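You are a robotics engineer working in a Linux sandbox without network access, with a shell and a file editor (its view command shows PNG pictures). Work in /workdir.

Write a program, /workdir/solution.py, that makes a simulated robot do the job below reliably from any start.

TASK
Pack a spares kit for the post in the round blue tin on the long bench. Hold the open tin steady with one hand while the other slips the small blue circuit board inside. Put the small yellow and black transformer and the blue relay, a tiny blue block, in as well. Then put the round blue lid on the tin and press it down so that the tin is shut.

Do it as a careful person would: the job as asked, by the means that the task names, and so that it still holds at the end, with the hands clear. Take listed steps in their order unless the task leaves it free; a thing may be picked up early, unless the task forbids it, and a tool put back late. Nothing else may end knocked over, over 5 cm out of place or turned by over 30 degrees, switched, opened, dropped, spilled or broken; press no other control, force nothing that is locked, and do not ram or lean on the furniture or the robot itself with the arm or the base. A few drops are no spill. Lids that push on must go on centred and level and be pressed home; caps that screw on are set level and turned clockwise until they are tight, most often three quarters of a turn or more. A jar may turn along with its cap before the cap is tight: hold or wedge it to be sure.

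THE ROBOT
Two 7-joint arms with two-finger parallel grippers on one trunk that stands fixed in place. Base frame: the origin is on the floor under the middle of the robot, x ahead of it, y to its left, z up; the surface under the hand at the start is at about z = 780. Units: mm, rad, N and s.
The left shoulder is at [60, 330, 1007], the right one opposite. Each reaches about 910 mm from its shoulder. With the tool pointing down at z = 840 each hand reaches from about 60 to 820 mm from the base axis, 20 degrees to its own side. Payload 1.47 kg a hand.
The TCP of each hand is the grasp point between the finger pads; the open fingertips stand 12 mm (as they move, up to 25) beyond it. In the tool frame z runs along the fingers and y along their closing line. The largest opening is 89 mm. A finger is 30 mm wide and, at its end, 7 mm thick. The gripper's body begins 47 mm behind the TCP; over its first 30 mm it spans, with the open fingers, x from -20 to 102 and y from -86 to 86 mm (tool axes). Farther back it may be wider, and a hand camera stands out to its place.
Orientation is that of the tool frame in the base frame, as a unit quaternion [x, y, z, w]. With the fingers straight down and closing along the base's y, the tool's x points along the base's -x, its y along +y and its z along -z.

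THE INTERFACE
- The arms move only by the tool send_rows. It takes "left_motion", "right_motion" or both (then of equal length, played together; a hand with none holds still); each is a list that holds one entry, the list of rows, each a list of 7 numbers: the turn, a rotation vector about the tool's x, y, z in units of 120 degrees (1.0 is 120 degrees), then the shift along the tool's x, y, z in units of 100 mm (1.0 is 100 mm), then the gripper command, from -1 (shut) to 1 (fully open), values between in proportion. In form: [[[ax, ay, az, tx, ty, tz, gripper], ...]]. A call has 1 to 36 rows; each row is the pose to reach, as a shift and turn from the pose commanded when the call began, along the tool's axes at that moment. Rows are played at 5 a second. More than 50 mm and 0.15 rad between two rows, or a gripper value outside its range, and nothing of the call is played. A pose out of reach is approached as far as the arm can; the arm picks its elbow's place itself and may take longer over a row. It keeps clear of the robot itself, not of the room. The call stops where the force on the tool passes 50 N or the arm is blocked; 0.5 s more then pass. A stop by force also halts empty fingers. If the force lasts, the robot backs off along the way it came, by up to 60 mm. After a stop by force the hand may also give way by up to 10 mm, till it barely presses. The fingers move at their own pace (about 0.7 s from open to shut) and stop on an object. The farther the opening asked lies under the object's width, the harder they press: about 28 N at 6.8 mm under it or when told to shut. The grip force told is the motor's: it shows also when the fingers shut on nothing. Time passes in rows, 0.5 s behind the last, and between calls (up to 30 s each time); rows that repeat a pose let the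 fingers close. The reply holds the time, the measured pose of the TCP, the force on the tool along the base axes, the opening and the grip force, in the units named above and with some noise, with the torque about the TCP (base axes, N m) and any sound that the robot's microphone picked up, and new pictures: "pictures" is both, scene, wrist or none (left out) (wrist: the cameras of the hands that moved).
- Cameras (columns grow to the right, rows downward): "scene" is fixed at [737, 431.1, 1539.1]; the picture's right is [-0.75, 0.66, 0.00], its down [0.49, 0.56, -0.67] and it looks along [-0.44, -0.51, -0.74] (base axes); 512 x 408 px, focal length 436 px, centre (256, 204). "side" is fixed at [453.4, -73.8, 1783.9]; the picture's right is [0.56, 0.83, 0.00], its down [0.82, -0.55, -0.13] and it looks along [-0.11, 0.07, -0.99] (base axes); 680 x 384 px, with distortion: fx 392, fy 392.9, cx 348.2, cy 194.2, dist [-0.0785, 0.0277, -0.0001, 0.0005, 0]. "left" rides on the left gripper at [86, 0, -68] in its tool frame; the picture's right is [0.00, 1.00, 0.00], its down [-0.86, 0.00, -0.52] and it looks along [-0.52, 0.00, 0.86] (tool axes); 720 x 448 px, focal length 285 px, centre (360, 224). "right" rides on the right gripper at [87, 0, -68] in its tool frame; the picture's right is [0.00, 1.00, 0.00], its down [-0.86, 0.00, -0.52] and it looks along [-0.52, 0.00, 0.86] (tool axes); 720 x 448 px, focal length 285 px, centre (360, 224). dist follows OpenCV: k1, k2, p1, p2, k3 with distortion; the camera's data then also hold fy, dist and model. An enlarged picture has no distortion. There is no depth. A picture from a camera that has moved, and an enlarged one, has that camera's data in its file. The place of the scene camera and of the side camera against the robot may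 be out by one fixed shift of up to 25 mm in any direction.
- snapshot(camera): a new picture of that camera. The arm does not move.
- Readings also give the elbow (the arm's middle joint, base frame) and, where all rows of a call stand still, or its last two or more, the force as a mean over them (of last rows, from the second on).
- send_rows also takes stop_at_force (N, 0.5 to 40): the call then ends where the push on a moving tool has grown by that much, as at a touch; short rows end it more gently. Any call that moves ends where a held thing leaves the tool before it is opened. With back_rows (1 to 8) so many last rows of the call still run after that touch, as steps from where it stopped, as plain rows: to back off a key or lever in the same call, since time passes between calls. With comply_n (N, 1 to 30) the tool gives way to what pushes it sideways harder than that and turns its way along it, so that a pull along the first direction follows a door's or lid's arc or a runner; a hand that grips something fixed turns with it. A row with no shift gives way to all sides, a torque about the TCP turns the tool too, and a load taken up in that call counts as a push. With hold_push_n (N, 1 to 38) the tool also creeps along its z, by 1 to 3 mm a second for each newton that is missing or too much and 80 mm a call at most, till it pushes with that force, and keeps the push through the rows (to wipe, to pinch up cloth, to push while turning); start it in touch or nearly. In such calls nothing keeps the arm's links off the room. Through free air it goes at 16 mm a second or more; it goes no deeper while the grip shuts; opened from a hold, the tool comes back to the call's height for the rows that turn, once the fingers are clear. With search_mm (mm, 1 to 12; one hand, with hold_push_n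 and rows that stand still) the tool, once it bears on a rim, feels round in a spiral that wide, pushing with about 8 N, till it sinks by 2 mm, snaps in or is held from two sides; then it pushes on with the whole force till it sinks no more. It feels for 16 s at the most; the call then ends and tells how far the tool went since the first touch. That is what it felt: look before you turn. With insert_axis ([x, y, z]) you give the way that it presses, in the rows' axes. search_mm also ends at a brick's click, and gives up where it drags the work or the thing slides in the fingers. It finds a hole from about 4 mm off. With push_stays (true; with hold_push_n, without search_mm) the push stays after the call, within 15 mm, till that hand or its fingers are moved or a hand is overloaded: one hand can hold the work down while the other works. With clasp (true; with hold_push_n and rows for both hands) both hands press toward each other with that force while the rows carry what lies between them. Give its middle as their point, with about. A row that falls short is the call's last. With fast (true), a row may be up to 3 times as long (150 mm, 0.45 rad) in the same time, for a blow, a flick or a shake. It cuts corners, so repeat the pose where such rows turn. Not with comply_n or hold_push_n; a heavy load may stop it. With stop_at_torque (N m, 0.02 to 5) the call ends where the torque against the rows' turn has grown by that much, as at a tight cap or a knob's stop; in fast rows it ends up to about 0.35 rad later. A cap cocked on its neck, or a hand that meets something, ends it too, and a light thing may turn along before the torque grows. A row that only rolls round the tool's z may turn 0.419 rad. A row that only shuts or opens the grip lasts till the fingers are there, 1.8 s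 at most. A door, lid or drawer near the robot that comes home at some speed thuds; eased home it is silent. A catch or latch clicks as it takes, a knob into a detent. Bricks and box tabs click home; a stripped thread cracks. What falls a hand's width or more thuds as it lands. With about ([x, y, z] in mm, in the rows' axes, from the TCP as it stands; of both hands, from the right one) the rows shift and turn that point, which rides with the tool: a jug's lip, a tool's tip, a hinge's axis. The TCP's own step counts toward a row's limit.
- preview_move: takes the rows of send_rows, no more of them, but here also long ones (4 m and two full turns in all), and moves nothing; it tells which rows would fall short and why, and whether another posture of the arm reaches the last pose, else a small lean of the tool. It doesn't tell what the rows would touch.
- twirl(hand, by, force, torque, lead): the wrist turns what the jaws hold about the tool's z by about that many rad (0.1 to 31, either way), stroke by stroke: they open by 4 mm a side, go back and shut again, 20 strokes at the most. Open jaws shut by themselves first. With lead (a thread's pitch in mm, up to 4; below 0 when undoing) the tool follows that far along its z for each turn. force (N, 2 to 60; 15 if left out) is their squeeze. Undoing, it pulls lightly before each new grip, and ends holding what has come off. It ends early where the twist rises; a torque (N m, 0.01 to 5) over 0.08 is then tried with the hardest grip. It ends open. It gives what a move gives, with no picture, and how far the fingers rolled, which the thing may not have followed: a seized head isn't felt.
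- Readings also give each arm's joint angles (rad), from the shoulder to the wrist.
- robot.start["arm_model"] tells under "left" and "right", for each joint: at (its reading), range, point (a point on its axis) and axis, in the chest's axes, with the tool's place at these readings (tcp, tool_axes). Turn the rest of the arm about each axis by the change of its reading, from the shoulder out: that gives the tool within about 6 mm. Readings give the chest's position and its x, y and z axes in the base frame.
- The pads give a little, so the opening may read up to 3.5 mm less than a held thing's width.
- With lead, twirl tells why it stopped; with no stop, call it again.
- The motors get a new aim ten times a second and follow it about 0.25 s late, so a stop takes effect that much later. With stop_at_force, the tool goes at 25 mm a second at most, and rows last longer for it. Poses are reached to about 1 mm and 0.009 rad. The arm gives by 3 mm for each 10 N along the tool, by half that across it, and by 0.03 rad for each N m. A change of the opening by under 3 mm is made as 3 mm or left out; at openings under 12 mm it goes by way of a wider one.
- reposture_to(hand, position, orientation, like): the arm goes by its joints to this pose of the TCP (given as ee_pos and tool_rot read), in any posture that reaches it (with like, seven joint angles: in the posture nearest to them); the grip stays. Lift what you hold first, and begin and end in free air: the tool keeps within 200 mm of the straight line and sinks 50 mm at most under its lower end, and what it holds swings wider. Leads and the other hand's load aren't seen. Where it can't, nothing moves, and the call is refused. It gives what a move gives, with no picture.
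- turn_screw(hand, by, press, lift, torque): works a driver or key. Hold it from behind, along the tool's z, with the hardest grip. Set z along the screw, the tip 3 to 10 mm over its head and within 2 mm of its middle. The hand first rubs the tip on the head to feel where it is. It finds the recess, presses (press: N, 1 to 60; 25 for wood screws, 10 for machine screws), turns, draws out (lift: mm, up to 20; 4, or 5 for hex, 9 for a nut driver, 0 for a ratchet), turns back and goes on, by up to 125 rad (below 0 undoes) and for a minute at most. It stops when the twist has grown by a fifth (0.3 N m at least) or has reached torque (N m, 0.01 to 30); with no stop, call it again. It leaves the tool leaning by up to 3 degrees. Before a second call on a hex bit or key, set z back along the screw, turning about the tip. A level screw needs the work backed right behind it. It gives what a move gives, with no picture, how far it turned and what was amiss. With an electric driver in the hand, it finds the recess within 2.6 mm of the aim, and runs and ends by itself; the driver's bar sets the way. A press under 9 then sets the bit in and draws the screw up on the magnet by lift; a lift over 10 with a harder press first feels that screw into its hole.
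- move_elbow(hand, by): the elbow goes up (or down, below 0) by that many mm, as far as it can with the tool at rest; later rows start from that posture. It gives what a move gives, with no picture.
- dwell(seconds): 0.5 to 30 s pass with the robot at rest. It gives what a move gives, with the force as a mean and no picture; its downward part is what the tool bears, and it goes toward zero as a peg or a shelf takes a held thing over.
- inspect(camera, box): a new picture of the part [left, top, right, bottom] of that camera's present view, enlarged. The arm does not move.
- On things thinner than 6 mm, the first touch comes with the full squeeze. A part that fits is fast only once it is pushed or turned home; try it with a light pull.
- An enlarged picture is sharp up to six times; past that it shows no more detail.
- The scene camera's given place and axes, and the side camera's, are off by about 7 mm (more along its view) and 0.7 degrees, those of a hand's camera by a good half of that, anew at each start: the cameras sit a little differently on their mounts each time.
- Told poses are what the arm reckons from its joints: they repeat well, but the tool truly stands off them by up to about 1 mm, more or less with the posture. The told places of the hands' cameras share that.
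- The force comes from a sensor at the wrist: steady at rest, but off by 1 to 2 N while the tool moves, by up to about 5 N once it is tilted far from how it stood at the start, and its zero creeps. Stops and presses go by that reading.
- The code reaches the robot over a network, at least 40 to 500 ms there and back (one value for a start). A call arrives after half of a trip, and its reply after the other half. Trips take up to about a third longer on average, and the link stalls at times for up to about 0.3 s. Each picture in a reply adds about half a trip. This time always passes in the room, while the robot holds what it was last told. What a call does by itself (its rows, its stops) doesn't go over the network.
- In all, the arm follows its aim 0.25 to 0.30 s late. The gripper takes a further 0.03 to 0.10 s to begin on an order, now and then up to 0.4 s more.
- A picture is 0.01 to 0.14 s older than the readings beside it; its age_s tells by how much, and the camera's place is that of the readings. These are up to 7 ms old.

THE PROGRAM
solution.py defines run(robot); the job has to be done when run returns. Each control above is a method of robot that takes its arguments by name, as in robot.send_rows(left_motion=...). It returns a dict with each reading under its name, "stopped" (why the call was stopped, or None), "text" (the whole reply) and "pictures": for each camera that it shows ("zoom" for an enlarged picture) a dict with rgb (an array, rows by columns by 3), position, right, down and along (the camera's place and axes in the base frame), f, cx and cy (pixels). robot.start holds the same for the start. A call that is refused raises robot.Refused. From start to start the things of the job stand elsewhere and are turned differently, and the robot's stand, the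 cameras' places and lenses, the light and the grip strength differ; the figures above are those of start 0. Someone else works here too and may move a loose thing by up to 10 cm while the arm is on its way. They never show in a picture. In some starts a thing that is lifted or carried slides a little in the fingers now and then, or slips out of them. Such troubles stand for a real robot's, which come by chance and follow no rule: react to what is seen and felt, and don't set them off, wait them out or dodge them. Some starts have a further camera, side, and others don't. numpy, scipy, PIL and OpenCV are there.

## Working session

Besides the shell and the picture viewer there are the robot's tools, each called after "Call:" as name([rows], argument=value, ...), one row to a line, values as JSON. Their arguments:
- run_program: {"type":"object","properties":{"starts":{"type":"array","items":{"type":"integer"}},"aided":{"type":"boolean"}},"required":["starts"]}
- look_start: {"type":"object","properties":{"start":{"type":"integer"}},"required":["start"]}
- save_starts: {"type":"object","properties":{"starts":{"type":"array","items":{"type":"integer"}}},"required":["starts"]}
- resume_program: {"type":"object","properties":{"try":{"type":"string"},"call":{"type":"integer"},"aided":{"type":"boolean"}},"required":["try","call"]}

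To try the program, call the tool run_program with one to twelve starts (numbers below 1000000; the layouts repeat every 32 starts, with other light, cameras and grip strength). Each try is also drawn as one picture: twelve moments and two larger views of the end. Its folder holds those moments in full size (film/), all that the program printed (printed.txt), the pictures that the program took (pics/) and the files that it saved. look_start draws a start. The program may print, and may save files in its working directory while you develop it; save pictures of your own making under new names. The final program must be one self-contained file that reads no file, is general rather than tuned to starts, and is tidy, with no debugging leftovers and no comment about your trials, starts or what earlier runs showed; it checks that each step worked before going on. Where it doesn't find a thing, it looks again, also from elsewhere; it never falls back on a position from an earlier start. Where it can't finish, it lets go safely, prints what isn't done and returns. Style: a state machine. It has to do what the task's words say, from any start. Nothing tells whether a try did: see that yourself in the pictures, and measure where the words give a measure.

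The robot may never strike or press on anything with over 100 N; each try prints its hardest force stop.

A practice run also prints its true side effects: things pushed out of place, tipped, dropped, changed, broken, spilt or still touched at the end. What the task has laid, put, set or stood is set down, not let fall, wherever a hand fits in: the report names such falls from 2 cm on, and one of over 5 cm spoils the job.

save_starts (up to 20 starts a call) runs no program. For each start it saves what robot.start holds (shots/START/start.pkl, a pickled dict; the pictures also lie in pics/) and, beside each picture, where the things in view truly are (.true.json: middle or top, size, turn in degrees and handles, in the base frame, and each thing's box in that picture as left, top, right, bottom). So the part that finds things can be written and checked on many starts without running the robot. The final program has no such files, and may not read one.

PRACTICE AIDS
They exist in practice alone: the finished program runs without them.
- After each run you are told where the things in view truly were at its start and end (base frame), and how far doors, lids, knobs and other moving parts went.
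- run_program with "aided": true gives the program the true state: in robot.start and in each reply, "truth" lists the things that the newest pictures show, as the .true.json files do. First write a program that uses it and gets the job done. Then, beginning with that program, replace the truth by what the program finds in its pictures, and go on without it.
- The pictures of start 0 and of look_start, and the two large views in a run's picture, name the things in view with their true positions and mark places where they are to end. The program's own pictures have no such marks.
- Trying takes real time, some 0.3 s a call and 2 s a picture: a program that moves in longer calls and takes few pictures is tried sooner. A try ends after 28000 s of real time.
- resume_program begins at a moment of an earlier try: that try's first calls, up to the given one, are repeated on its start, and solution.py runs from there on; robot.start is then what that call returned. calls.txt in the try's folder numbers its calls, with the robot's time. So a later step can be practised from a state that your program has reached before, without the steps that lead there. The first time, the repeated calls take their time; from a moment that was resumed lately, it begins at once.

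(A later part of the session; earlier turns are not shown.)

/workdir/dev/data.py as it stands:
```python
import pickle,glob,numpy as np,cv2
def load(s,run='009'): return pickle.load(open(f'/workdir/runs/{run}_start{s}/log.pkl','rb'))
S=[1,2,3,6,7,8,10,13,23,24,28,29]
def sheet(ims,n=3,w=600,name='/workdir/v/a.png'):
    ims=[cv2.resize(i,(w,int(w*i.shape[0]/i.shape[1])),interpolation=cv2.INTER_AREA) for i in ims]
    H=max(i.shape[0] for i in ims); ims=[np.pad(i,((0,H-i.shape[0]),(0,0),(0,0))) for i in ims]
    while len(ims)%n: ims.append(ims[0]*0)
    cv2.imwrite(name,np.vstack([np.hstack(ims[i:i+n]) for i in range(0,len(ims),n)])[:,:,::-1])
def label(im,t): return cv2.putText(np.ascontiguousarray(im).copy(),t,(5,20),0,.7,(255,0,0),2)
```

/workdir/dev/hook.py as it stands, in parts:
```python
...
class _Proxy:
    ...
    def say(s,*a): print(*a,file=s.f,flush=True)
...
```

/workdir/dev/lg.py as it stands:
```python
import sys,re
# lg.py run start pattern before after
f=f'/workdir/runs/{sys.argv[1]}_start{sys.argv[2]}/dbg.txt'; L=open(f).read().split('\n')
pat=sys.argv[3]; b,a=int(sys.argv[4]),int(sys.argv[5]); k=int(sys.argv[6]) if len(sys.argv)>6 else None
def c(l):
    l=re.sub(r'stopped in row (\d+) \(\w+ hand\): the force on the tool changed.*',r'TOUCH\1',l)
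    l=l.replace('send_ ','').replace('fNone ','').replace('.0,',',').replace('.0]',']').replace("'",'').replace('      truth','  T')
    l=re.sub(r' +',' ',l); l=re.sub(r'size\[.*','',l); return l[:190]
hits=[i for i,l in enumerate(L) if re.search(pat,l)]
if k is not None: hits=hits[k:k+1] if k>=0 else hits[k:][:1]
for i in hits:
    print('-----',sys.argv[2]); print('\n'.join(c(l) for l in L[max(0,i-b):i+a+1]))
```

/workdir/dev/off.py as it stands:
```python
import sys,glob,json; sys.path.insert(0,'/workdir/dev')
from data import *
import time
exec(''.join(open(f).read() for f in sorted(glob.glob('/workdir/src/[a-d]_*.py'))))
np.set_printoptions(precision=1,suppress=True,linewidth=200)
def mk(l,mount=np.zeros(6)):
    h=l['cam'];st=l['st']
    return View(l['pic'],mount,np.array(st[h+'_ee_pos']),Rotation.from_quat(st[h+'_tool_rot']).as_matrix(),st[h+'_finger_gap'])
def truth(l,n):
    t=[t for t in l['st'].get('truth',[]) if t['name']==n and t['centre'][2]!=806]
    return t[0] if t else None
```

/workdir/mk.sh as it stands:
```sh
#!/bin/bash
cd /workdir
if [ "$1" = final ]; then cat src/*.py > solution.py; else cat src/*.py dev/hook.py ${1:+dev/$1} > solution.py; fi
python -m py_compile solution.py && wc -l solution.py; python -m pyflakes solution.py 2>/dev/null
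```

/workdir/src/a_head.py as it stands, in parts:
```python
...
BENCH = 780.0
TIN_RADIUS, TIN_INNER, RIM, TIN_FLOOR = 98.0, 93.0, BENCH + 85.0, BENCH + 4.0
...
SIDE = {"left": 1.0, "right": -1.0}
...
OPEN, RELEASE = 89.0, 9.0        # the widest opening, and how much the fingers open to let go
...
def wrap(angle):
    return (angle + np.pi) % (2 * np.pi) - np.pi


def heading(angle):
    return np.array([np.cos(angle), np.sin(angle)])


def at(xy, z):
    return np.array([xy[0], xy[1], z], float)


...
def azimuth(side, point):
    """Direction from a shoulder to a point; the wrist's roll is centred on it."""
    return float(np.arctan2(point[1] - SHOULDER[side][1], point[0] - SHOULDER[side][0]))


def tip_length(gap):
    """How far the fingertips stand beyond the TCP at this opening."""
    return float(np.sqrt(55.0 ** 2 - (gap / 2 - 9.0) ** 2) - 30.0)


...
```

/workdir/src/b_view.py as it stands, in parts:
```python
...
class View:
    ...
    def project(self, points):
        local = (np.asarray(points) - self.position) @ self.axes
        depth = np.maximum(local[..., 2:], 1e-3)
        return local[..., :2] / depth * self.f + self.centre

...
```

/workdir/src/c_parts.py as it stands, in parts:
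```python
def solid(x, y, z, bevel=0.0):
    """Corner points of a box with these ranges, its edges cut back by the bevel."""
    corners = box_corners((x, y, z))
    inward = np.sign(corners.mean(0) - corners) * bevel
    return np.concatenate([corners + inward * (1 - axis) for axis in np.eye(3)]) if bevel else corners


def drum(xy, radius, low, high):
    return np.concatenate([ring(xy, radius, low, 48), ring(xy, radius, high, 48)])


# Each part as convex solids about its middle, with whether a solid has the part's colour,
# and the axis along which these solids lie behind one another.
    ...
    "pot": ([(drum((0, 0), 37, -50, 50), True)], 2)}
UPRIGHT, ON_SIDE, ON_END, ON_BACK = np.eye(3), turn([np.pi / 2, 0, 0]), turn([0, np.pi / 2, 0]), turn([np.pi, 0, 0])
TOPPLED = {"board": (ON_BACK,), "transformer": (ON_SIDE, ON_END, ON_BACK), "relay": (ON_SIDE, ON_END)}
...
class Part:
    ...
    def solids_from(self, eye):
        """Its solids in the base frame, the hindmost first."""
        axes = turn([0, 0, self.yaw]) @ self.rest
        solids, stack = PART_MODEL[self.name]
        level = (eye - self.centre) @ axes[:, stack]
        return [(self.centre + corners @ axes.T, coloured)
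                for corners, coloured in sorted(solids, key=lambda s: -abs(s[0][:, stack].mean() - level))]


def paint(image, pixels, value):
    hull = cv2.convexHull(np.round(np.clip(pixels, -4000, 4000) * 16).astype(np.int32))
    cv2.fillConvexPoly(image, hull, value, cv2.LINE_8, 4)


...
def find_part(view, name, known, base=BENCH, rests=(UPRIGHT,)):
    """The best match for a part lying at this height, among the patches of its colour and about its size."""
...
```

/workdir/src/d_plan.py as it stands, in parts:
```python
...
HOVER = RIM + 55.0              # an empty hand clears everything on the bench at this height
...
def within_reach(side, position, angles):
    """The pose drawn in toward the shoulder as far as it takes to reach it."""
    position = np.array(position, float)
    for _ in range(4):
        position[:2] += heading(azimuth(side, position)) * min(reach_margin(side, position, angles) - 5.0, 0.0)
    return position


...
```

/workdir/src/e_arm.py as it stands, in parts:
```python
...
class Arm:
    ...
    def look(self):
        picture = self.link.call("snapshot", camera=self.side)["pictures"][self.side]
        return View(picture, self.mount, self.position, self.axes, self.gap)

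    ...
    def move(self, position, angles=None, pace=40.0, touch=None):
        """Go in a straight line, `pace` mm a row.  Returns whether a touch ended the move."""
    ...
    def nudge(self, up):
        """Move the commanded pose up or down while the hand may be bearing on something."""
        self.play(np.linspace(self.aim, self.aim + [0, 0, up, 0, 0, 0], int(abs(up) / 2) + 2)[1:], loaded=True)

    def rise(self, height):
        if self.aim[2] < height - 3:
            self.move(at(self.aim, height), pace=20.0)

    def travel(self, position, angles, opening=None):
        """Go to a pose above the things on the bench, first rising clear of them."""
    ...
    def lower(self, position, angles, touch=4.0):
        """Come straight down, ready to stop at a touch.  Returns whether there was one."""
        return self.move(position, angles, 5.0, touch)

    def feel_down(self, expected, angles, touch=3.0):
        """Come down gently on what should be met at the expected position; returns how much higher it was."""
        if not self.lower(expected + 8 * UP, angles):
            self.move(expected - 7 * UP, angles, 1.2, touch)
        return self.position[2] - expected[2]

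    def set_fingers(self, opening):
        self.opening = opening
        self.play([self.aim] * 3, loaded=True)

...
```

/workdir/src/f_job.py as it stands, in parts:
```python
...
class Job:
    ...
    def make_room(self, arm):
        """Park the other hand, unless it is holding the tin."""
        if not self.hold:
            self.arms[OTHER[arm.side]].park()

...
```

Call:
run_program(starts=[10,11], aided=true)

```text
start 10: the program ran to its end; ended at 716 s after 332 calls; force stops 0; side effects: none; picture: runs/020_start10/film.png
truly, at the start (base frame, mm): timing board middle [548.0, 128.0, 786.0], turned -87.0 degrees; biscuit tin middle [420.0, -113.0, 822.0], turned -85.0 degrees; transformer middle [638.0, 114.0, 795.0], turned 134.0 degrees; relay middle [554.0, -236.0, 790.0], turned 63.0 degrees; yellow pot middle [400.0, -290.0, 830.0], turned 180.0 degrees; lid middle [400.0, 200.0, 797.0], turned 180.0 degrees
truly, at the end (base frame, mm): timing board middle [440.0, -82.0, 790.0], turned 69.0 degrees; biscuit tin middle [427.0, -111.0, 822.0], turned -87.0 degrees; transformer middle [411.0, -156.0, 799.0], turned -111.0 degrees; relay middle [379.0, -111.0, 794.0], turned 1.0 degrees; yellow pot middle [400.0, -290.0, 830.0], turned 180.0 degrees; power board middle [540.0, -580.0, 813.0], turned -87.0 degrees; timing board middle [430.0, -760.0, 806.0], turned -85.0 degrees
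pick_part (board): the fingers did not close on it
fit_lid (lid): test drop
fit_lid (lid): test drop
fit_lid (lid): test drop
fit_lid (lid): test drop
The kit is packed and the tin is shut.

start 11: the program ran to its end; ended at 4214 s after 1622 calls; force stops 0; side effects: none; picture: runs/020_start11/film.png
truly, at the start (base frame, mm): timing board middle [604.0, -41.0, 786.0], turned -142.0 degrees; biscuit tin middle [377.0, -146.0, 822.0], turned -112.0 degrees; transformer middle [643.0, 93.0, 795.0], turned 90.0 degrees; relay middle [574.0, -165.0, 790.0], turned 124.0 degrees; yellow pot middle [400.0, -340.0, 830.0], turned 180.0 degrees; lid middle [400.0, 150.0, 797.0], turned 180.0 degrees
truly, at the end (base frame, mm): timing board middle [396.0, -124.0, 790.0], turned 64.0 degrees; biscuit tin middle [383.0, -151.0, 822.0], turned -116.0 degrees; transformer middle [515.0, 39.0, 795.0], turned 140.0 degrees; relay middle [574.0, -165.0, 790.0], turned 124.0 degrees; yellow pot middle [400.0, -340.0, 830.0], turned 180.0 degrees; lid middle [400.0, 150.0, 797.0], turned 180.0 degrees; power board middle [540.0, -630.0, 813.0], turned -87.0 degrees
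place_part (board): it slipped out of the fingers
place_part (board): it slipped out of the fingers
place_part (transformer): it slipped out of the fingers
choose (transformer): could not find the transformer
choose (transformer): could not find the transformer
choose (transformer): could not find the transformer
choose (transformer): could not find the transformer
choose (transformer): could not find the transformer
choose (transformer): could not find the transformer
choose (transformer): could not find the transformer
choose (transformer): could not find the transformer
choose (transformer): could not find the transformer
choose (transformer): could not find the transformer
choose (transformer): could not find the transformer
choose (transformer): could not find the transformer
choose (transformer): could not find the transformer
choose (transformer): could not find the transformer
choose (transformer): could not find the transformer
choose (transformer): could not find the transformer
choose (transformer): could not find the transformer
choose (transformer): could not find the transformer
choose (transformer): could not find the transformer
choose (transformer): could not find the transformer
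choose (transformer): could not find the transformer
choose (transformer): could not find the transformer
choose (transformer): could not find the transformer
choose (transformer): could not find the transformer
choose (transformer): could not find the transformer
choose (transformer): could not find the transformer
choose (transformer): could not find the transformer
choose (transformer): could not find the transformer
Not done: the transformer is not in the tin; the relay is not in the tin; the tin is not shut.
```

```bash
cd /workdir && grep -E "== (DROP|shift_lid|press|check_lid|pick_lid)|find_tilted|SETBACK|ELBOW|lid_in" -A0 runs/020_start10/dbg.txt | grep -v '^--' | cut -c1-220; grep -B1 find_tilted runs/020_start10/dbg.txt | grep -o "('lid.*" | cut -c1-70; python dev/lg.py 020 10 'did not close' 12 0
```

```text
  5 9.1 move_ r n0 fNone p[ 260.3 -479.7 1100.3] a[ 0.1  0.1 -0.2] F[-0.3 -0.2  0.1] g88.8 ('ELBOW', array([-0.2, -0.8, -0.2]), [-112.0, -299.2, 1248.0])  
 19 34.8 move_ l n0 fNone p[ 270.4  329.5 1100.2] a[-0.1 -0.   0.2] F[ 0.3  0.2 -0.3] g88.8 ('ELBOW', array([ 0.3, -0.9, -0.2]), [-127.1, 407.2, 1225.1])  
!! SETBACK the fingers did not close on it
 52 97.9 move_ l n0 fNone p[ 270.2  330.2 1099.2] a[-0.2 -0.   0. ] F[0.6 0.5 0.2] g88.8 ('ELBOW', array([ 0.1, -0.9, -0. ]), [-135.9, 349.0, 1230.0])  
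 57 106.8 move_ r n0 fNone p[ 259.8 -479.5 1100. ] a[ 0.  -0.  -0.1] F[ 0.1 -0.1 -0.1] g88.4 ('ELBOW', array([-0.4, -0.8, -0.1]), [-95.1, -264.9, 1253.1])  
 97 191.1 move_ r n0 fNone p[ 260.8 -479.5 1099.4] a[ 0.  -0.   0.1] F[-0.2 -0.1  0.1] g88.4 ('ELBOW', array([-0.4, -0.8, -0.2]), [-101.0, -278.9, 1252.0])  
120 242.2 move_ l n0 fNone p[ 270.4  328.8 1100.5] a[ 0.  -0.1  0.2] F[0.1 0.8 0.4] g88.4 ('ELBOW', array([ 0.1, -0.9, -0. ]), [-136.1, 352.1, 1230.0])  
== pick_lid lid
141 285.4 move_ r n0 fNone p[ 260.1 -479.  1100.1] a[ 0.1  0.3 -0.1] F[0.  0.1 0.1] g88.8 ('ELBOW', array([-0.3, -0.8, -0.2]), [-111.9, -297.1, 1247.8])  
== DROP 105
== check_lid lid
       find_tilted_lid [390.8  16.2 832.5] [-0.131  0.472  0.872] 0.90
== shift_lid lid
== check_lid lid
174 367.8 move_ r n0 fNone p[ 260.7 -479.7 1099.6] a[-0.2  0.1  0.1] F[-0.4 -0.1 -0.2] g88.8 ('ELBOW', array([-0.2, -0.8, -0.3]), [-116.0, -311.0, 1245.9])  
       find_tilted_lid [430.6 198.2 782.3] [ 0.01  -0.016  1.   ] 0.92
== pick_lid lid
== DROP 60
== check_lid lid
       find_tilted_lid [426.   40.4 829.1] [0.012 0.451 0.892] 0.73
       find_tilted_lid [425.4  38.4 827.3] [-0.006  0.414  0.91 ] 0.82
== shift_lid lid
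== check_lid lid
215 465.3 move_ r n0 fNone p[ 261.8 -479.5 1101.3] a[ 0.3  0.3 -0.1] F[0.  0.2 0.1] g88.4 ('ELBOW', array([-0.4, -0.8, -0.2]), [-101.0, -278.0, 1251.9])  
       find_tilted_lid [460.2 197.9 782.6] [ 0.015 -0.011  1.   ] 0.91
== pick_lid lid
== DROP 25
== check_lid lid
       find_tilted_lid [421.2 -84.4 863. ] [-0.042  0.132  0.99 ] 0.87
== shift_lid lid
== check_lid lid
251 551.9 move_ r n0 fNone p[ 258.9 -478.9 1100.5] a[-0.1 -0.   0. ] F[0.  0.1 0.2] g88.4 ('ELBOW', array([-0.6, -0.8, -0. ]), [-74.9, -232.9, 1254.0])  
       find_tilted_lid [438.1 216.7 782.6] [ 0.013 -0.019  1.   ] 0.90
== pick_lid lid
== DROP 180
== check_lid lid
       find_tilted_lid [402.2  72.9 824.1] [-0.057  0.402  0.914] 0.89
== shift_lid lid
== check_lid lid
       find_tilted_lid [468.7 217.4 782.6] [ 0.015 -0.019  1.   ] 0.93
== pick_lid lid
292 641.4 move_ l n0 fNone p[ 423.8 -113.4  971. ] a[-50.3  -0.1  -0.2] F[ 0.1 -0.2 -0.1] g88.8 ('ELBOW', array([0.5, 0.4, 0.5]), [185.0, 237.0, 1261.0])  
       lid_in_hand [-2.5 -0.3 45.7] [ 0.018  0.009 -1.   ]
== press_lid lid
== check_lid lid
       find_tilted_lid [ 428.3 -108.6  855.4] [-0.008  0.005  1.   ] 0.93
332 715.7 move_ r n0 fNone p[ 260.  -479.5 1099.9] a[-0.2  0.2  0. ] F[ 0.3  0.1 -0.3] g88.4 ('ELBOW', array([-0.3, -0.8, -0.2]), [-109.8, -291.9, 1249.0])  
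('lid', [388.0, 20.0, 844.0], -176.0, 30)]
('lid', [429.0, 198.0, 797.0], -167.0, 0)]
('lid', [425.0, 44.0, 842.0], -171.0, 28)]
('lid', [425.0, 44.0, 842.0], -171.0, 28)]
('lid', [459.0, 198.0, 797.0], -160.0, 0)]
('lid', [421.0, -85.0, 878.0], -160.0, 8)]
('lid', [437.0, 217.0, 797.0], -141.0, 0)]
('lid', [401.0, 79.0, 838.0], -144.0, 25)]
('lid', [468.0, 218.0, 797.0], -121.0, 0)]
('lid', [427.0, -111.0, 869.0], -121.0, 0)]
----- 10
 41 73.8 l n1 p[548.1 128.4 920.9] a[-86.4 0. 0.2] F[ 0.2 0.5 -0.2] g80.0 
 42 78.5 l n20 f4.0 p[548.5 128. 823.1] a[-86.3 0. 0.2] F[0.1 0.3 0. ] g80.0 
 43 80.1 l n4 f4.0 p[548.1 128.4 803.8] a[-86.4 0.2 -0.3] F[0.3 0.2 0. ] g80.0 
 44 82.9 l n13 f3.0 p[548.5 128. 796. ] a[-86.3 0.2 -0.3] F[-0.4 0.2 0.8] g80.0 TOUCH10
 45 85.2 l n3 p[548.5 128.2 799.8] a[-86.4 0.2 -0.3] F[0.5 0.3 0.1] g80.0 
 46 85.2 snaps l n0 p[548.5 128.2 799.8] a[-86.4 0.2 -0.3] F[0.5 0.3 0.1] g80.0 
 T [(timing , [552, 33, 786], -86, 0), (biscuit, [419, -112, 822], -84, 0), (transfo, [638, 114, 795], 134, 0), (relay, [554, -236, 790], 63, 0), (lid, [400, 200, 797], 180, 0)]
 find_part board [552. 33.6] yaw276 m0.37 s0.52 
 find_part transformer [638.8 115.6] yaw134 m0.83 s1.00 
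 find_part relay [553.3 59.1] yaw0 m0.41 s1.00 
 47 87.5 l n3 p[550.1 127.8 802.9] a[-86.4 0.2 0.3] F[1.7 0.5 4.4] g49.6 
 48 89.5 l n3 p[550.1 127.8 803.2] a[-86.4 0.1 0.2] F[0.2 0.4 0.1] g80.0 
!! SETBACK the fingers did not close on it
```

```bash
cd /workdir && python dev/lg.py 020 11 'slipped' 6 32 2; grep -c ELBOW runs/020_start11/dbg.txt; grep ELBOW runs/020_start11/dbg.txt | head -5
```

```text
----- 11
 T [(timing , [396, -124, 790], 64, 0), (biscuit, [383, -151, 822], -116, 0), (transfo, [643, 93, 795], 90, 0), (relay, [574, -165, 790], 124, 0), (lid, [400, 150, 797], 180, 0)]
 find_part transformer [644.7 94.4] yaw90 m0.77 s1.00 
141 294.0 l n3 p[644.7 86.3 816.4] a[-90.5 -0. 0.3] F[ 0.1 -0.1 0.4] g33.9 
== place_part transformer
142 296.4 l n7 p[644.6 86.7 941.1] a[-90.5 -0. 0.3] F[-0.2 0. -0.3] g33.9 
143 298.2 l n12 p[557.3 7.4 950.9] a[-78.6 -0.3 0.4] F[ 0. -0.2 0.1] g0.0 thud stopped in row 5 (left hand): the held thing left the tool; the commanded pose is now the measured one
!! SETBACK it slipped out of the fingers
== recover transformer
144 299.7 l n3 p[556.9 8. 999.6] a[-78.6 -0.1 0.2] F[-0.2 0.1 0.2] g0.0 
145 303.8 l n12 p[ 270.9 328.9 1099.8] a[-0. 0.1 0.2] F[-0.3 0.4 0.2] g88.8 
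146 305.0 move_ l n0 p[ 270.8 328.8 1100.5] a[-0. 0.1 0.2] F[-0.2 0.2 0.5] g88.8 (ELBOW, array([ 0.3, -0.9, -0.1]), [-131, 390, 1226.8]) 
147 310.7 l n20 p[ 389.8 186.9 1115.3] a[-142.7 0.2 -0.1] F[-0.1 -0.2 0.6] g88.8 
148 312.6 l n5 p[ 419.9 150.3 1119.4] a[-178.7 0.1 0.1] F[ 0. -0.1 0.2] g88.8 
149 314.1 move_ l n0 p[ 419.9 150.5 1119.5] a[-178.5 0.1 0.1] F[-0.1 -0.1 0.5] g88.8 (ELBOW, array([ 0.9, -0.3, -0.4]), [57.9, 366, 1302.1]) 
150 314.1 snaps l n0 p[ 419.9 150.5 1119.5] a[-178.5 0.1 0.1] F[-0.1 -0.1 0.5] g88.8 
 T [(timing , [396, -124, 790], 64, 0), (biscuit, [383, -151, 822], -116, 0), (transfo, [515, 39, 795], 140, 180), (relay, [574, -165, 790], 124, 0), (lid, [400, 150, 797], 180, 0)]
 find_tin [ 388. -150.1] s0.56
 find_lid [404.1 149.5]
 find_part relay [ 579.8 -167. ] yaw116 m0.77 s1.00 
151 319.9 l n20 p[ 294.3 300. 1103.2] a[-29.7 0.3 0.1] F[-0.1 -0.4 0. ] g88.8 
152 321.6 l n4 p[ 269.8 330. 1099.9] a[0.3 0.1 0.1] F[0. 0.1 0.4] g88.8 
153 325.2 r n10 p[ 388.2 -151.9 970.2] a[28.7 -0. -0.1] F[-0.2 -0.1 0.1] g88.3 
154 325.2 snaps r n0 p[ 388.2 -151.9 970.2] a[28.7 -0. -0.1] F[-0.2 -0.1 0.1] g88.3 
 T [(timing , [396, -124, 790], 64, 0), (biscuit, [383, -151, 822], -116, 0), (transfo, [515, 39, 795], 140, 180), (relay, [574, -165, 790], 124, 0), (lid, [400, 150, 797], 180, 0)]
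 find_tin [ 382.2 -150.4] s0.98
 find_part board [ 394.6 -123.8] yaw64 m0.79 s1.00 
== choose transformer
155 328.1 r n2 p[ 388. -150.5 1000. ] a[28.7 -0.1 -0.2] F[ 0.1 -0.1 0.6] g88.3 
156 331.1 r n10 p[ 260. -480.8 1099.8] a[-0.1 -0.1 0.1] F[-0.4 0.3 0.3] g88.3 
157 332.3 move_ r n0 p[ 259.8 -480. 1099.4] a[-0.1 -0.1 0.2] F[-0.1 0.2 0.1] g88.3 (ELBOW, array([-0.3, -0.8, -0.2]), [-107.1, -289.9, 1249.8]) 
158 337.2 l n20 p[ 394.6 179.3 1117. ] a[-148.9 0.1 -0. ] F[-0.5 0.1 0.4] g88.8 
159 338.9 l n4 p[ 419.7 150. 1119.8] a[-178.3 0.2 0.3] F[-0.1 -0.1 0. ] g88.8 
160 338.9 snaps l n0 p[ 419.7 150. 1119.8] a[-178.3 0.2 0.3] F[-0.1 -0.1 0. ] g88.8 
 T [(timing , [396, -124, 790], 64, 0), (biscuit, [383, -151, 822], -116, 0), (transfo, [515, 39, 795], 140, 180), (relay, [574, -165, 790], 124, 0), (lid, [400, 150, 797], 180, 0)]
 find_tin [ 387.9 -150. ] s0.58
 find_lid [403.5 149.2]
 find_part relay [ 579.8 -167.2] yaw118 m0.79 s1.00 
161 344.7 l n20 p[ 295.3 300.8 1103.6] a[-29.9 0.3 0.1] F[ 0. -0.1 0.1] g88.8 
162 346.4 l n4 p[ 269.8 329.9 1099.7] a[ 0.2 -0. 0. ] F[-0.3 -0.3 0. ] g88.8 
96
  5 9.7 move_ r n0 fNone p[ 259.8 -480.5 1100.1] a[-0.   0.1  0.1] F[ 0.  -0.1 -0.2] g88.8 ('ELBOW', array([-0.2, -0.8, -0.3]), [-115.9, -309.0, 1245.9])  
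 19 37.0 move_ l n0 fNone p[ 270.6  330.3 1100.8] a[0.2 0.  0.2] F[ 0.3 -0.4  0.2] g88.8 ('ELBOW', array([ 0.2, -0.9, -0.1]), [-131.9, 383.0, 1228.2])  
 55 110.1 move_ l n0 fNone p[ 271.2  330.1 1099.9] a[-0.1 -0.3  0.2] F[ 0.4  1.8 -1.1] g88.8 ('ELBOW', array([ 0.2, -0.9, -0.1]), [-132.9, 371.9, 1229.9])  
 60 119.0 move_ r n0 fNone p[ 259.6 -479.9 1099.8] a[-0.2 -0.3 -0. ] F[0.  0.1 0. ] g88.3 ('ELBOW', array([-0.3, -0.8, -0.2]), [-109.0, -296.0, 1249.0])  
 91 186.7 move_ r n0 fNone p[ 259.5 -480.1 1099.2] a[ 0.1  0.2 -0.1] F[-0.3 -1.   0. ] g88.3 ('ELBOW', array([-0.4, -0.8, -0.1]), [-98.0, -270.0, 1251.8])  
```

```bash
cd /workdir && cat > dev/t10.py <<'E'
from off import *
L=load(11,'020'); ims=[]
for l in L:
    if not 150<=l['n']<=260: continue
    t=truth(l,'transformer')
    if not t: continue
    v=mk(l,l['mount']); px=v.project(np.array(t['centre']))
    if not(30<px[0]<690 and 30<px[1]<418): continue
    out=[]
    for r in (UPRIGHT,)+TOPPLED['transformer']:
        p=find_part(v,'transformer',v.clear,BENCH,(r,))
        out.append(f"{p.match:.2f}/{np.linalg.norm(p.xy-t['centre'][:2]):.0f}" if p else '-')
    x,y=px.astype(int); crop=lambda a:cv2.resize(np.pad(a,((50,50),(50,50))+((0,0),)*(a.ndim-2))[y+10:y+90,x+10:x+90],None,fx=4,fy=4,interpolation=cv2.INTER_CUBIC)
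    print(l['n'],l['cam'],out,v.yellow[y-15:y+15,x-15:x+15].max().round(2))
    ims.append(label(crop(l['pic']['rgb']),str(l['n'])))
sheet(ims[:12],4,320)
E
cd dev && python t10.py
```

```text
150 left ['-', '-', '-', '-'] 0.38
160 left ['-', '-', '-', '-'] 0.38
165 right ['0.44/9', '0.42/20', '0.31/12', '0.39/6'] 0.72
170 left ['-', '-', '-', '-'] 0.54
173 right ['0.12/616', '0.21/597', '0.10/621', '0.11/620'] 0.3
184 left ['0.43/10', '0.41/23', '0.34/15', '0.39/9'] 0.66
187 right ['0.35/8', '0.35/21', '0.36/13', '0.31/8'] 0.66
198 left ['-', '-', '-', '-'] 0.44
201 right ['-', '-', '-', '-'] 0.32
206 left ['-', '-', '-', '-'] 0.34
217 left ['-', '-', '-', '-'] 0.35
222 right ['0.44/9', '0.42/21', '0.32/11', '0.39/5'] 0.72
227 left ['-', '-', '-', '-'] 0.55
231 right ['0.13/618', '0.22/597', '0.11/621', '0.11/622'] 0.35
242 left ['0.44/11', '0.42/24', '0.35/18', '0.40/9'] 0.66
245 right ['0.36/7', '0.37/21', '0.37/13', '0.33/8'] 0.67
256 left ['-', '-', '-', '-'] 0.44
259 right ['-', '-', '-', '-'] 0.29
```

View /workdir/v/a.png

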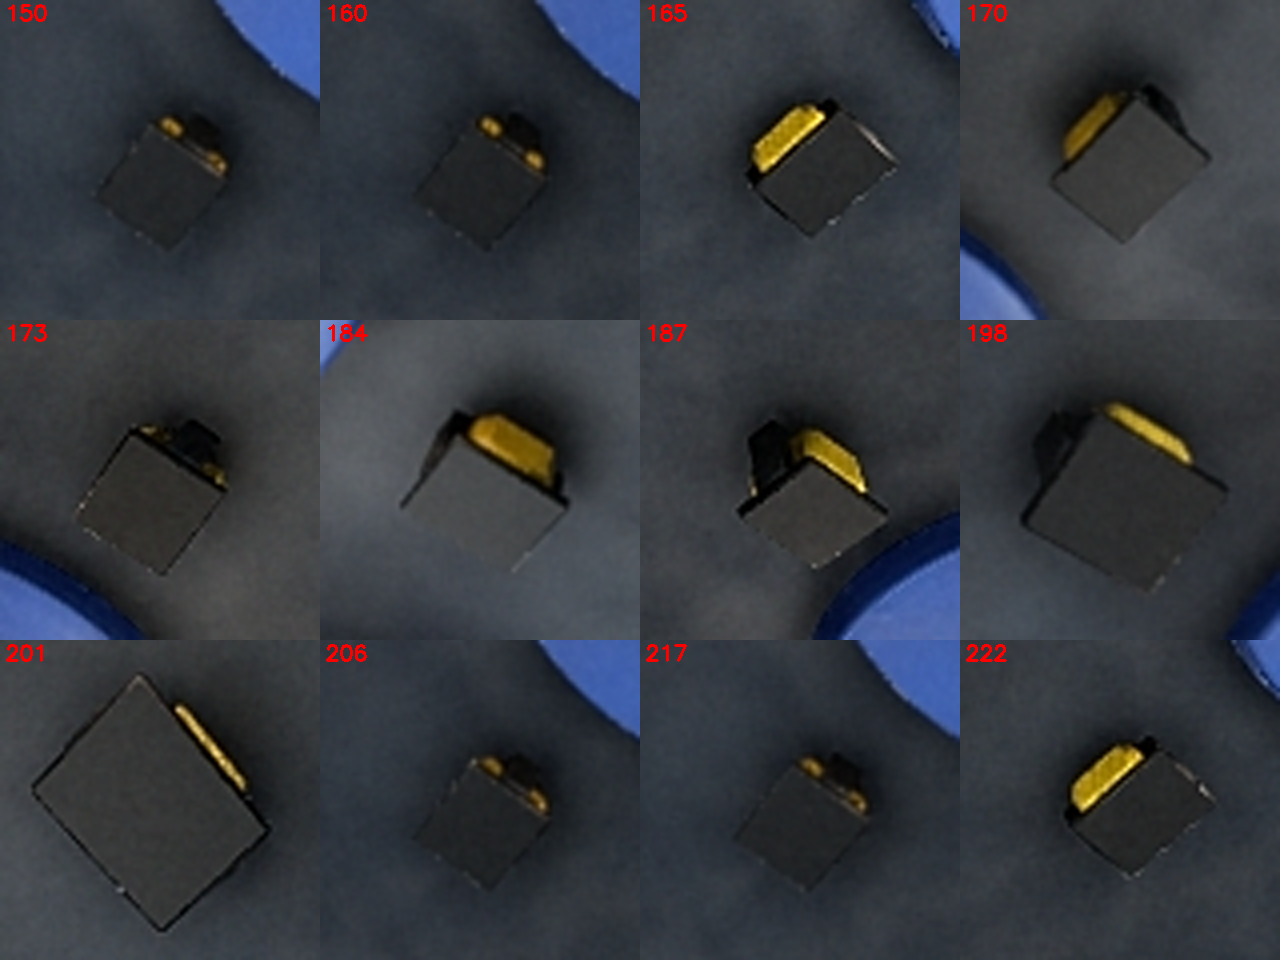

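```bash
cd /workdir && python - <<'E'
def sub(f,a,b):
    s=open(f).read(); assert s.count(a)==1,(f,a,s.count(a)); open(f,'w').write(s.replace(a,b))
f='src/c_parts.py'
s=open(f).read()
i=s.index('# Each part as convex'); j=s.index('UPRIGHT, ON_SIDE')
s=s[:i]+'''# Each part as convex solids about its middle, with whether a solid has the part's colour:
# first its base, then what stands on that.
BOARD_FITTINGS = [((-39, -5), (21, 28)), ((5, 39), (21, 28)), ((-46, -10), (0, 12)), ((0, 16), (-8, 8)),
                  ((-10, 20), (-26, -18)), ((28, 40), (-20, -8))]
PART_MODEL = {
    "board": [(solid((-50, 50), (-30, 30), (-2, -1)), True)]
             + [(solid(x, y, (-1, 1)), False) for x, y in BOARD_FITTINGS],
    "transformer": [(solid((-21, 21), (-17, 17), (-15, -12)), False),
                    (solid((-16, 16), (-16.5, -2), (-9, 12), 3.5), True),
                    (solid((-21, 21), (-5.5, 5.5), (-12, 15)), False),
                    (solid((-16, 16), (2, 16.5), (-9, 12), 3.5), True)],
    "relay": [(solid((-14, 14), (-8, 8), (-10, 10)), True)],
    "pot": [(drum((0, 0), 37, -50, 50), True)]}
'''+s[j:]
open(f,'w').write(s)
sub(f,'''        solids, stack = PART_MODEL[self.name]
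        level = (eye - self.centre) @ axes[:, stack]
        return [(self.centre + corners @ axes.T, coloured)
                for corners, coloured in sorted(solids, key=lambda s: -abs(s[0][:, stack].mean() - level))]''','''        eye = (eye - self.centre) @ axes
        base, *others = PART_MODEL[self.name]
        others.sort(key=lambda other: -abs(other[0][:, 1].mean() - eye[1]))
        solids = [base, *others] if eye[2] > base[0][:, 2].max() else [*others, base]
        return [(self.centre + corners @ axes.T, coloured) for corners, coloured in solids]''')
E
cd dev; python t10.py; cat > k2.py <<'E'

# experiment: topple each part several times (truth-guided) and photograph it from several sides
def EXTRA(job,p):
    rng=np.random.default_rng(int(abs(job.arms['left'].position[0]*10)))
    TN={'board':'timing board','transformer':'transformer','relay':'relay'}
    def photos(arm,name):
        p.state='photo_'+name
        arm.travel(np.array([540,60*SIDE[arm.side],1050.]),[azimuth(arm.side,[540,0]),0,0],OPEN); arm.look()
        t=p.T[TN[name]]; xy=np.array(t['centre'][:2]); p.say('== PHOTO',name,t)
        az=azimuth(arm.side,xy)
        for sw,off in ((-2.3,60),(-0.8,60),(0,0),(0.8,60),(1.6,0),(2.3,60)):
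            a=[az+sw,0,0]; arm.travel(within_reach(arm.side,at(xy+off*heading(az+sw),HOVER+5),a),a); arm.look()
        return p.T[TN[name]]
    def topple():
        for name in ('relay','transformer','board'):
            for k in range(4 if name!='board' else 2):
                t=p.T[TN[name]]; xy=np.array(t['centre'][:2]); arm=job.arms['left' if xy[1]>0 else 'right']; job.make_room(arm); job.task=name
                az=azimuth(arm.side,xy); yaw=np.radians(t['yaw'])+(np.pi/2*rng.integers(2) if name!='board' else 0)
                yaw=az+wrap(2*(yaw-az-np.pi/2))/2+np.pi/2*rng.choice([-1,1])
                a=np.array([yaw,0,0.]); w=60 if name=='board' else 30
                arm.travel(at(xy,HOVER),a,80 if name=='board' else 60)
                if name=='board':
                    arm.feel_down(at(xy,BENCH+tip_length(80)),a); arm.nudge(tip_length(60)-tip_length(80)-.5); arm.set_fingers(49)
                else: arm.lower(at(xy,BENCH+5+tip_length(20)),a)
                arm.set_fingers(0); arm.rise(HOVER)
                spot=np.array({'relay':[560,-130],'transformer':[570,70],'board':[600,-30]}[name])
                a=np.array([azimuth(arm.side,spot)+np.pi*0,0,0.]); arm.travel(at(spot,HOVER),a)
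                if name=='board': a=a+[0,np.radians(-10),np.radians(rng.choice([-1,1])*85)]
                else: a=a+([0,np.radians(rng.uniform(62,75)),0] if rng.random()<.5 else [0,0,np.radians(rng.choice([-1,1])*rng.uniform(62,75))])
                try:
                    arm.move(at(spot,HOVER),a); arm.lower(at(spot,BENCH+(85 if name=='board' else 55)),a)
                except Setback as e: p.say('!!',e)
                arm.set_fingers(OPEN); arm.rise(960)
                photos(arm,name)
        return None
    def choose():
        return job.calibrate if len(job.calibrated)<2 else topple
    job.choose=choose
    job.recover=lambda:None
E
cd ..; ./mk.sh k2.py
```

```text
150 left ['-', '-', '-', '-'] 0.38
160 left ['-', '-', '-', '-'] 0.38
165 right ['0.44/9', '0.50/26', '0.34/28', '0.68/2'] 0.72
170 left ['-', '-', '-', '-'] 0.54
173 right ['0.12/616', '0.19/603', '0.10/621', '0.15/623'] 0.3
184 left ['0.43/10', '0.47/29', '0.34/15', '0.67/3'] 0.66
187 right ['0.35/8', '0.40/27', '0.36/6', '0.56/5'] 0.66
198 left ['-', '-', '-', '-'] 0.44
201 right ['-', '-', '-', '-'] 0.32
206 left ['-', '-', '-', '-'] 0.34
217 left ['-', '-', '-', '-'] 0.35
222 right ['0.44/9', '0.50/26', '0.34/28', '0.67/3'] 0.72
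227 left ['-', '-', '-', '-'] 0.55
231 right ['0.13/618', '0.19/603', '0.11/621', '0.16/623'] 0.35
242 left ['0.44/11', '0.48/29', '0.35/18', '0.67/3'] 0.66
245 right ['0.36/7', '0.41/27', '0.37/13', '0.57/5'] 0.67
256 left ['-', '-', '-', '-'] 0.44
259 right ['-', '-', '-', '-'] 0.29
1496 solution.py
```

Call:
run_program(starts=[1,3,9], aided=true)

```text
start 1: the program ran to its end; ended at 488 s after 246 calls; force stops 0; side effects: relay was let fall 3 cm into its place; picture: runs/021_start1/film.png
truly, at the start (base frame, mm): timing board middle [617.0, 31.0, 786.0], turned 169.0 degrees; biscuit tin middle [335.0, -46.0, 822.0], turned 106.0 degrees; transformer middle [640.0, 122.0, 795.0], turned 173.0 degrees; relay middle [539.0, -128.0, 790.0], turned 33.0 degrees; yellow pot middle [400.0, -240.0, 830.0], turned 180.0 degrees; lid middle [400.0, 250.0, 797.0], turned 180.0 degrees
truly, at the end (base frame, mm): timing board middle [630.0, 16.0, 786.0], turned -24.0 degrees; biscuit tin middle [335.0, -46.0, 822.0], turned 106.0 degrees; transformer middle [549.0, 28.0, 795.0], turned 139.0 degrees; relay middle [550.0, -97.0, 790.0], turned -50.0 degrees; yellow pot middle [400.0, -242.0, 830.0], turned 180.0 degrees; lid middle [400.0, 250.0, 797.0], turned 180.0 degrees; power board middle [540.0, -530.0, 813.0], turned -87.0 degrees; timing board middle [430.0, -710.0, 806.0], turned -85.0 degrees
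topple (board): the left arm fell short
Not done: the board is not in the tin; the transformer is not in the tin; the relay is not in the tin; the tin is not shut.

start 3: the program ran to its end; ended at 25 s after 15 calls; force stops 0; side effects: none; picture: runs/021_start3/film.png
truly, at the start (base frame, mm): timing board middle [539.0, -86.0, 786.0], turned -28.0 degrees; biscuit tin middle [302.0, -85.0, 822.0], turned 114.0 degrees; transformer middle [517.0, 124.0, 795.0], turned 93.0 degrees; relay middle [596.0, -188.0, 790.0], turned 107.0 degrees; yellow pot middle [350.0, -290.0, 830.0], turned 180.0 degrees; lid middle [350.0, 200.0, 797.0], turned 180.0 degrees
truly, at the end (base frame, mm): timing board middle [539.0, -86.0, 786.0], turned -28.0 degrees; biscuit tin middle [331.0, -143.0, 822.0], turned 114.0 degrees; transformer middle [517.0, 124.0, 795.0], turned 93.0 degrees; relay middle [596.0, -188.0, 790.0], turned 107.0 degrees; yellow pot middle [350.0, -290.0, 830.0], turned 180.0 degrees; lid middle [350.0, 200.0, 797.0], turned 180.0 degrees; power board middle [490.0, -580.0, 813.0], turned -87.0 degrees; timing board middle [380.0, -760.0, 806.0], turned -85.0 degrees
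calibrate (left camera): the views of the tin disagree
Not done: the board is not in the tin; the transformer is not in the tin; the relay is not in the tin; the tin is not shut.

start 9: the program ran to its end; ended at 458 s after 246 calls; force stops 0; side effects: transformer was let fall 2 cm into its place; picture: runs/021_start9/film.png
truly, at the start (base frame, mm): timing board middle [622.0, 91.0, 786.0], turned 46.0 degrees; biscuit tin middle [353.0, -37.0, 822.0], turned 10.0 degrees; transformer middle [642.0, -115.0, 795.0], turned 53.0 degrees; relay middle [578.0, -202.0, 790.0], turned 139.0 degrees; yellow pot middle [400.0, -240.0, 830.0], turned 180.0 degrees; lid middle [400.0, 250.0, 797.0], turned 180.0 degrees
truly, at the end (base frame, mm): timing board middle [632.0, 12.0, 786.0], turned -28.0 degrees; biscuit tin middle [353.0, -37.0, 822.0], turned 10.0 degrees; transformer middle [551.0, 34.0, 797.0], turned 152.0 degrees; relay middle [327.0, -190.0, 788.0], turned -153.0 degrees; yellow pot middle [407.0, -240.0, 830.0], turned -179.0 degrees; lid middle [400.0, 250.0, 797.0], turned 180.0 degrees; power board middle [540.0, -530.0, 813.0], turned -87.0 degrees; timing board middle [430.0, -710.0, 806.0], turned -85.0 degrees
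topple (board): the left arm fell short
Not done: the board is not in the tin; the transformer is not in the tin; the relay is not in the tin; the tin is not shut.
```

```bash
cd /workdir && grep -h PHOTO runs/021_start[19]/dbg.txt | cut -c1-150; grep '!!' runs/021_start[19]/dbg.txt; cat > dev/t11.py <<'E'
from off import *
TN={'board':'timing board','transformer':'transformer','relay':'relay'}
run,name=sys.argv[1:3]; ims=[]
for s in map(int,sys.argv[3:]):
  for l in load(s,run):
    if l['tag']!='photo_'+name: continue
    t=truth(l,TN[name])
    if not t: continue
    v=mk(l,l['mount']); px=v.project(np.array(t['centre']))
    if not(10<px[0]<710 and 10<px[1]<438): continue
    out=[]; known=v.clear.copy()
    for n,top,r in (('biscuit tin',RIM+2,101),('lid',BENCH+16,104),('yellow pot',BENCH+100,42)):
        u=truth(l,n)
        if u: paint(known,v.project(drum(u['centre'][:2],r,BENCH,top)),0.)
    if name=='relay' and truth(l,'timing board'):
        u=truth(l,'timing board'); paint(known,v.project(Part('board',np.array(u['centre'][:2]),np.radians(u['yaw']),BENCH,UPRIGHT).corners(1)),0.)
    for r in (UPRIGHT,)+TOPPLED[name]:
        p=find_part(v,name,known,BENCH,(r,))
        out.append(f"{p.match:.2f}/{np.linalg.norm(p.xy-t['centre'][:2]):.0f}/{(np.degrees(p.yaw)-t['yaw']+45)%90-45:.0f}" if p else '-')
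    R=90 if name=='board' else 45
    x,y=px.astype(int); crop=lambda a:cv2.resize(np.pad(a,((R,R),(R,R),(0,0)))[y:y+2*R,x:x+2*R],(200,200),interpolation=cv2.INTER_CUBIC)
    print(s,l['n'],l['cam'][0],t['tilt'],t['centre'][2],out)
    ims.append(label(crop(l['pic']['rgb']),f"{l['n']} {t['tilt']}"))
sheet(ims[:56],7,180)
E
cd dev; python t11.py 021 transformer 1 9
```

```text
== PHOTO relay {'name': 'relay', 'centre': [544.0, -105.0, 788.0], 'size': [33.0, 16.0, 20.0], 'yaw': -108.0, 'tilt': 90, 'foot_top_z': [780.0, 796.0]
== PHOTO relay {'name': 'relay', 'centre': [517.0, -171.0, 788.0], 'size': [33.0, 16.0, 20.0], 'yaw': -173.0, 'tilt': 90, 'foot_top_z': [780.0, 796.0]
== PHOTO relay {'name': 'relay', 'centre': [515.0, -72.0, 788.0], 'size': [33.0, 16.0, 20.0], 'yaw': 115.0, 'tilt': 90, 'foot_top_z': [780.0, 796.0]}
== PHOTO relay {'name': 'relay', 'centre': [550.0, -97.0, 790.0], 'size': [33.0, 16.0, 20.0], 'yaw': -50.0, 'tilt': 180, 'foot_top_z': [780.0, 800.0]}
== PHOTO transformer {'name': 'transformer', 'centre': [557.0, 112.0, 795.0], 'size': [42.0, 34.0, 30.0], 'yaw': 169.0, 'tilt': 0, 'foot_top_z': [780.
== PHOTO transformer {'name': 'transformer', 'centre': [529.0, 27.0, 795.0], 'size': [42.0, 34.0, 30.0], 'yaw': -7.0, 'tilt': 0, 'foot_top_z': [780.0,
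== PHOTO transformer {'name': 'transformer', 'centre': [557.0, 33.0, 795.0], 'size': [42.0, 34.0, 30.0], 'yaw': 79.0, 'tilt': 0, 'foot_top_z': [780.0,
== PHOTO transformer {'name': 'transformer', 'centre': [551.0, 28.0, 795.0], 'size': [42.0, 34.0, 30.0], 'yaw': 137.0, 'tilt': 0, 'foot_top_z': [780.0
== PHOTO relay {'name': 'relay', 'centre': [545.0, -140.0, 790.0], 'size': [33.0, 16.0, 20.0], 'yaw': 40.0, 'tilt': 180, 'foot_top_z': [780.0, 800.0]}
== PHOTO relay {'name': 'relay', 'centre': [554.0, -116.0, 790.0], 'size': [33.0, 16.0, 20.0], 'yaw': -68.0, 'tilt': 180, 'foot_top_z': [780.0, 800.0]
== PHOTO relay {'name': 'relay', 'centre': [578.0, -123.0, 794.0], 'size': [33.0, 16.0, 20.0], 'yaw': -159.0, 'tilt': 109, 'foot_top_z': [775.0, 813.0
== PHOTO relay {'name': 'relay', 'centre': [327.0, -190.0, 788.0], 'size': [33.0, 16.0, 20.0], 'yaw': -153.0, 'tilt': 90, 'foot_top_z': [780.0, 796.0]
== PHOTO transformer {'name': 'transformer', 'centre': [583.0, 11.0, 797.0], 'size': [42.0, 34.0, 30.0], 'yaw': -73.0, 'tilt': 90, 'foot_top_z': [780.
== PHOTO transformer {'name': 'transformer', 'centre': [570.0, 105.0, 800.0], 'size': [42.0, 34.0, 30.0], 'yaw': -140.0, 'tilt': 105, 'foot_top_z': [7
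== PHOTO transformer {'name': 'transformer', 'centre': [546.0, 49.0, 797.0], 'size': [42.0, 34.0, 30.0], 'yaw': 28.0, 'tilt': 90, 'foot_top_z': [780.0
== PHOTO transformer {'name': 'transformer', 'centre': [551.0, 34.0, 797.0], 'size': [42.0, 34.0, 30.0], 'yaw': 152.0, 'tilt': 90, 'foot_top_z': [780.
runs/021_start1/dbg.txt:!! the left arm fell short
runs/021_start9/dbg.txt:!! the left arm fell short
1 145 l 0 795.0 ['0.75/2/-1', '0.50/14/6', '0.54/4/-1', '0.42/11/2']
1 147 l 0 795.0 ['0.77/2/1', '0.56/16/27', '0.56/8/0', '0.46/3/-1']
1 149 l 0 795.0 ['0.78/3/1', '0.58/16/0', '0.49/11/43', '0.51/2/-15']
1 151 l 0 795.0 ['0.69/2/2', '0.39/17/-1', '0.60/5/-10', '0.36/6/1']
1 153 l 0 795.0 ['0.71/2/1', '0.53/14/26', '0.55/4/-40', '0.43/7/-1']
1 155 l 0 795.0 ['0.77/1/1', '0.51/9/-4', '0.54/4/0', '0.47/13/-1']
1 157 l 0 795.0 ['0.82/1/-1', '0.62/14/-24', '0.52/6/-5', '0.47/3/-4']
1 169 l 0 795.0 ['0.80/1/-2', '0.41/13/3', '0.65/1/-2', '0.27/10/27']
1 171 l 0 795.0 ['0.75/2/0', '0.51/14/18', '0.61/6/5', '0.46/3/1']
1 173 l 0 795.0 ['0.78/2/-1', '0.59/15/12', '0.46/11/32', '0.50/12/6']
1 175 l 0 795.0 ['0.70/2/1', '0.42/15/-4', '0.61/3/-2', '0.43/3/7']
1 177 l 0 795.0 ['0.69/2/-2', '0.47/16/12', '0.61/3/3', '0.40/7/-2']
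1 179 l 0 795.0 ['0.76/2/-1', '0.50/11/-23', '0.56/5/3', '0.46/12/-1']
1 181 l 0 795.0 ['0.82/0/-1', '0.63/14/-14', '0.49/6/-16', '0.50/12/2']
1 194 l 0 795.0 ['0.73/1/1', '0.42/10/12', '0.53/7/1', '0.40/3/1']
1 196 l 0 795.0 ['0.81/2/-2', '0.60/18/-32', '0.47/4/21', '0.50/2/-18']
1 198 l 0 795.0 ['0.70/2/2', '0.47/13/24', '0.50/1/-36', '0.44/5/2']
1 200 l 0 795.0 ['0.74/3/-0', '0.48/10/-10', '0.52/8/4', '0.47/12/-2']
1 202 l 0 795.0 ['0.75/1/-2', '0.57/13/-18', '0.51/6/-7', '0.50/5/-20']
1 204 l 0 795.0 ['0.70/1/-0', '0.39/10/-16', '0.62/0/-2', '0.40/8/17']
1 206 l 0 795.0 ['0.76/1/-0', '0.51/16/18', '0.63/5/4', '0.47/4/-0']
1 219 l 0 795.0 ['0.72/1/-1', '0.42/9/9', '0.58/0/1', '0.33/3/-2']
1 221 l 0 795.0 ['0.81/3/0', '0.66/20/8', '0.51/9/4', '0.48/0/1']
1 223 l 0 795.0 ['0.73/2/2', '0.54/17/-25', '0.54/9/-40', '0.44/4/1']
1 225 l 0 795.0 ['0.70/1/-1', '0.38/9/11', '0.57/4/-1', '0.38/5/0']
1 227 l 0 795.0 ['0.76/2/1', '0.58/13/27', '0.49/5/-40', '0.50/14/-2']
1 229 l 0 795.0 ['0.76/1/2', '0.51/11/-22', '0.54/5/-1', '0.48/12/0']
1 231 l 0 795.0 ['0.77/1/-1', '0.55/13/-15', '0.54/4/-39', '0.48/4/-1']
9 143 r 90 797.0 ['0.43/3/-1', '0.75/5/1', '0.46/4/-4', '0.41/9/-2']
9 145 r 90 797.0 ['0.60/15/41', '0.68/3/-3', '0.58/14/-8', '0.45/15/16']
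9 147 r 90 797.0 ['0.68/21/-10', '0.63/7/14', '0.43/18/-36', '0.52/26/0']
9 149 r 90 797.0 ['0.65/18/2', '0.73/6/1', '0.50/15/-3', '0.49/19/-0']
9 151 r 90 797.0 ['0.60/21/24', '0.73/6/-2', '0.59/17/30', '0.50/22/12']
9 153 r 90 797.0 ['0.50/14/-39', '0.71/4/-4', '0.50/18/-4', '0.40/11/0']
9 155 r 90 797.0 ['0.60/16/-24', '0.60/2/1', '0.54/12/1', '0.53/16/-2']
9 171 l 105 800.0 ['0.63/20/-2', '0.68/9/2', '0.46/20/2', '0.46/21/0']
9 173 l 105 800.0 ['0.55/14/38', '0.72/7/2', '0.62/14/-1', '0.46/17/30']
9 175 l 105 800.0 ['0.50/27/-14', '0.45/13/30', '0.32/22/-24', '0.69/36/-2']
9 177 l 105 800.0 ['0.61/23/6', '0.59/10/-10', '0.42/20/8', '0.48/26/2']
9 179 l 105 800.0 ['0.59/23/18', '0.66/10/-7', '0.60/19/-32', '0.52/27/20']
9 181 l 105 800.0 ['0.48/12/-38', '0.74/6/0', '0.50/18/0', '0.44/10/-4']
9 183 l 105 800.0 ['0.60/19/-7', '0.61/3/-41', '0.56/14/-14', '0.53/13/2']
9 196 l 90 797.0 ['0.44/16/0', '0.70/3/-3', '0.42/2/2', '0.42/9/2']
9 198 l 90 797.0 ['0.57/15/38', '0.75/2/6', '0.63/11/-22', '0.48/18/34']
9 200 l 90 797.0 ['0.64/17/-8', '0.74/3/2', '0.56/14/-4', '0.53/17/0']
9 202 l 90 797.0 ['0.52/15/28', '0.73/3/0', '0.46/17/-34', '0.48/12/-2']
9 204 l 90 797.0 ['0.56/18/38', '0.68/3/1', '0.68/15/0', '0.49/22/32']
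9 206 l 90 797.0 ['0.52/14/-26', '0.77/3/0', '0.48/16/17', '0.50/13/0']
9 208 l 90 797.0 ['0.68/20/-5', '0.76/2/-2', '0.43/14/-2', '0.53/24/-2']
9 221 l 90 797.0 ['0.41/4/-2', '0.67/2/5', '0.37/1/4', '0.34/7/6']
9 223 l 90 797.0 ['0.67/18/-12', '0.78/0/-0', '0.53/16/-12', '0.51/20/4']
9 225 l 90 797.0 ['0.68/20/8', '0.75/1/2', '0.50/17/18', '0.50/23/4']
9 227 l 90 797.0 ['0.46/15/38', '0.71/1/3', '0.50/16/-2', '0.39/10/6']
9 229 l 90 797.0 ['0.62/17/-33', '0.71/3/-2', '0.56/13/-29', '0.50/17/-2']
9 231 l 90 797.0 ['0.54/16/2', '0.73/1/-0', '0.51/12/2', '0.48/11/-0']
9 233 l 90 797.0 ['0.61/15/28', '0.73/2/-0', '0.58/12/6', '0.50/15/-8']
```

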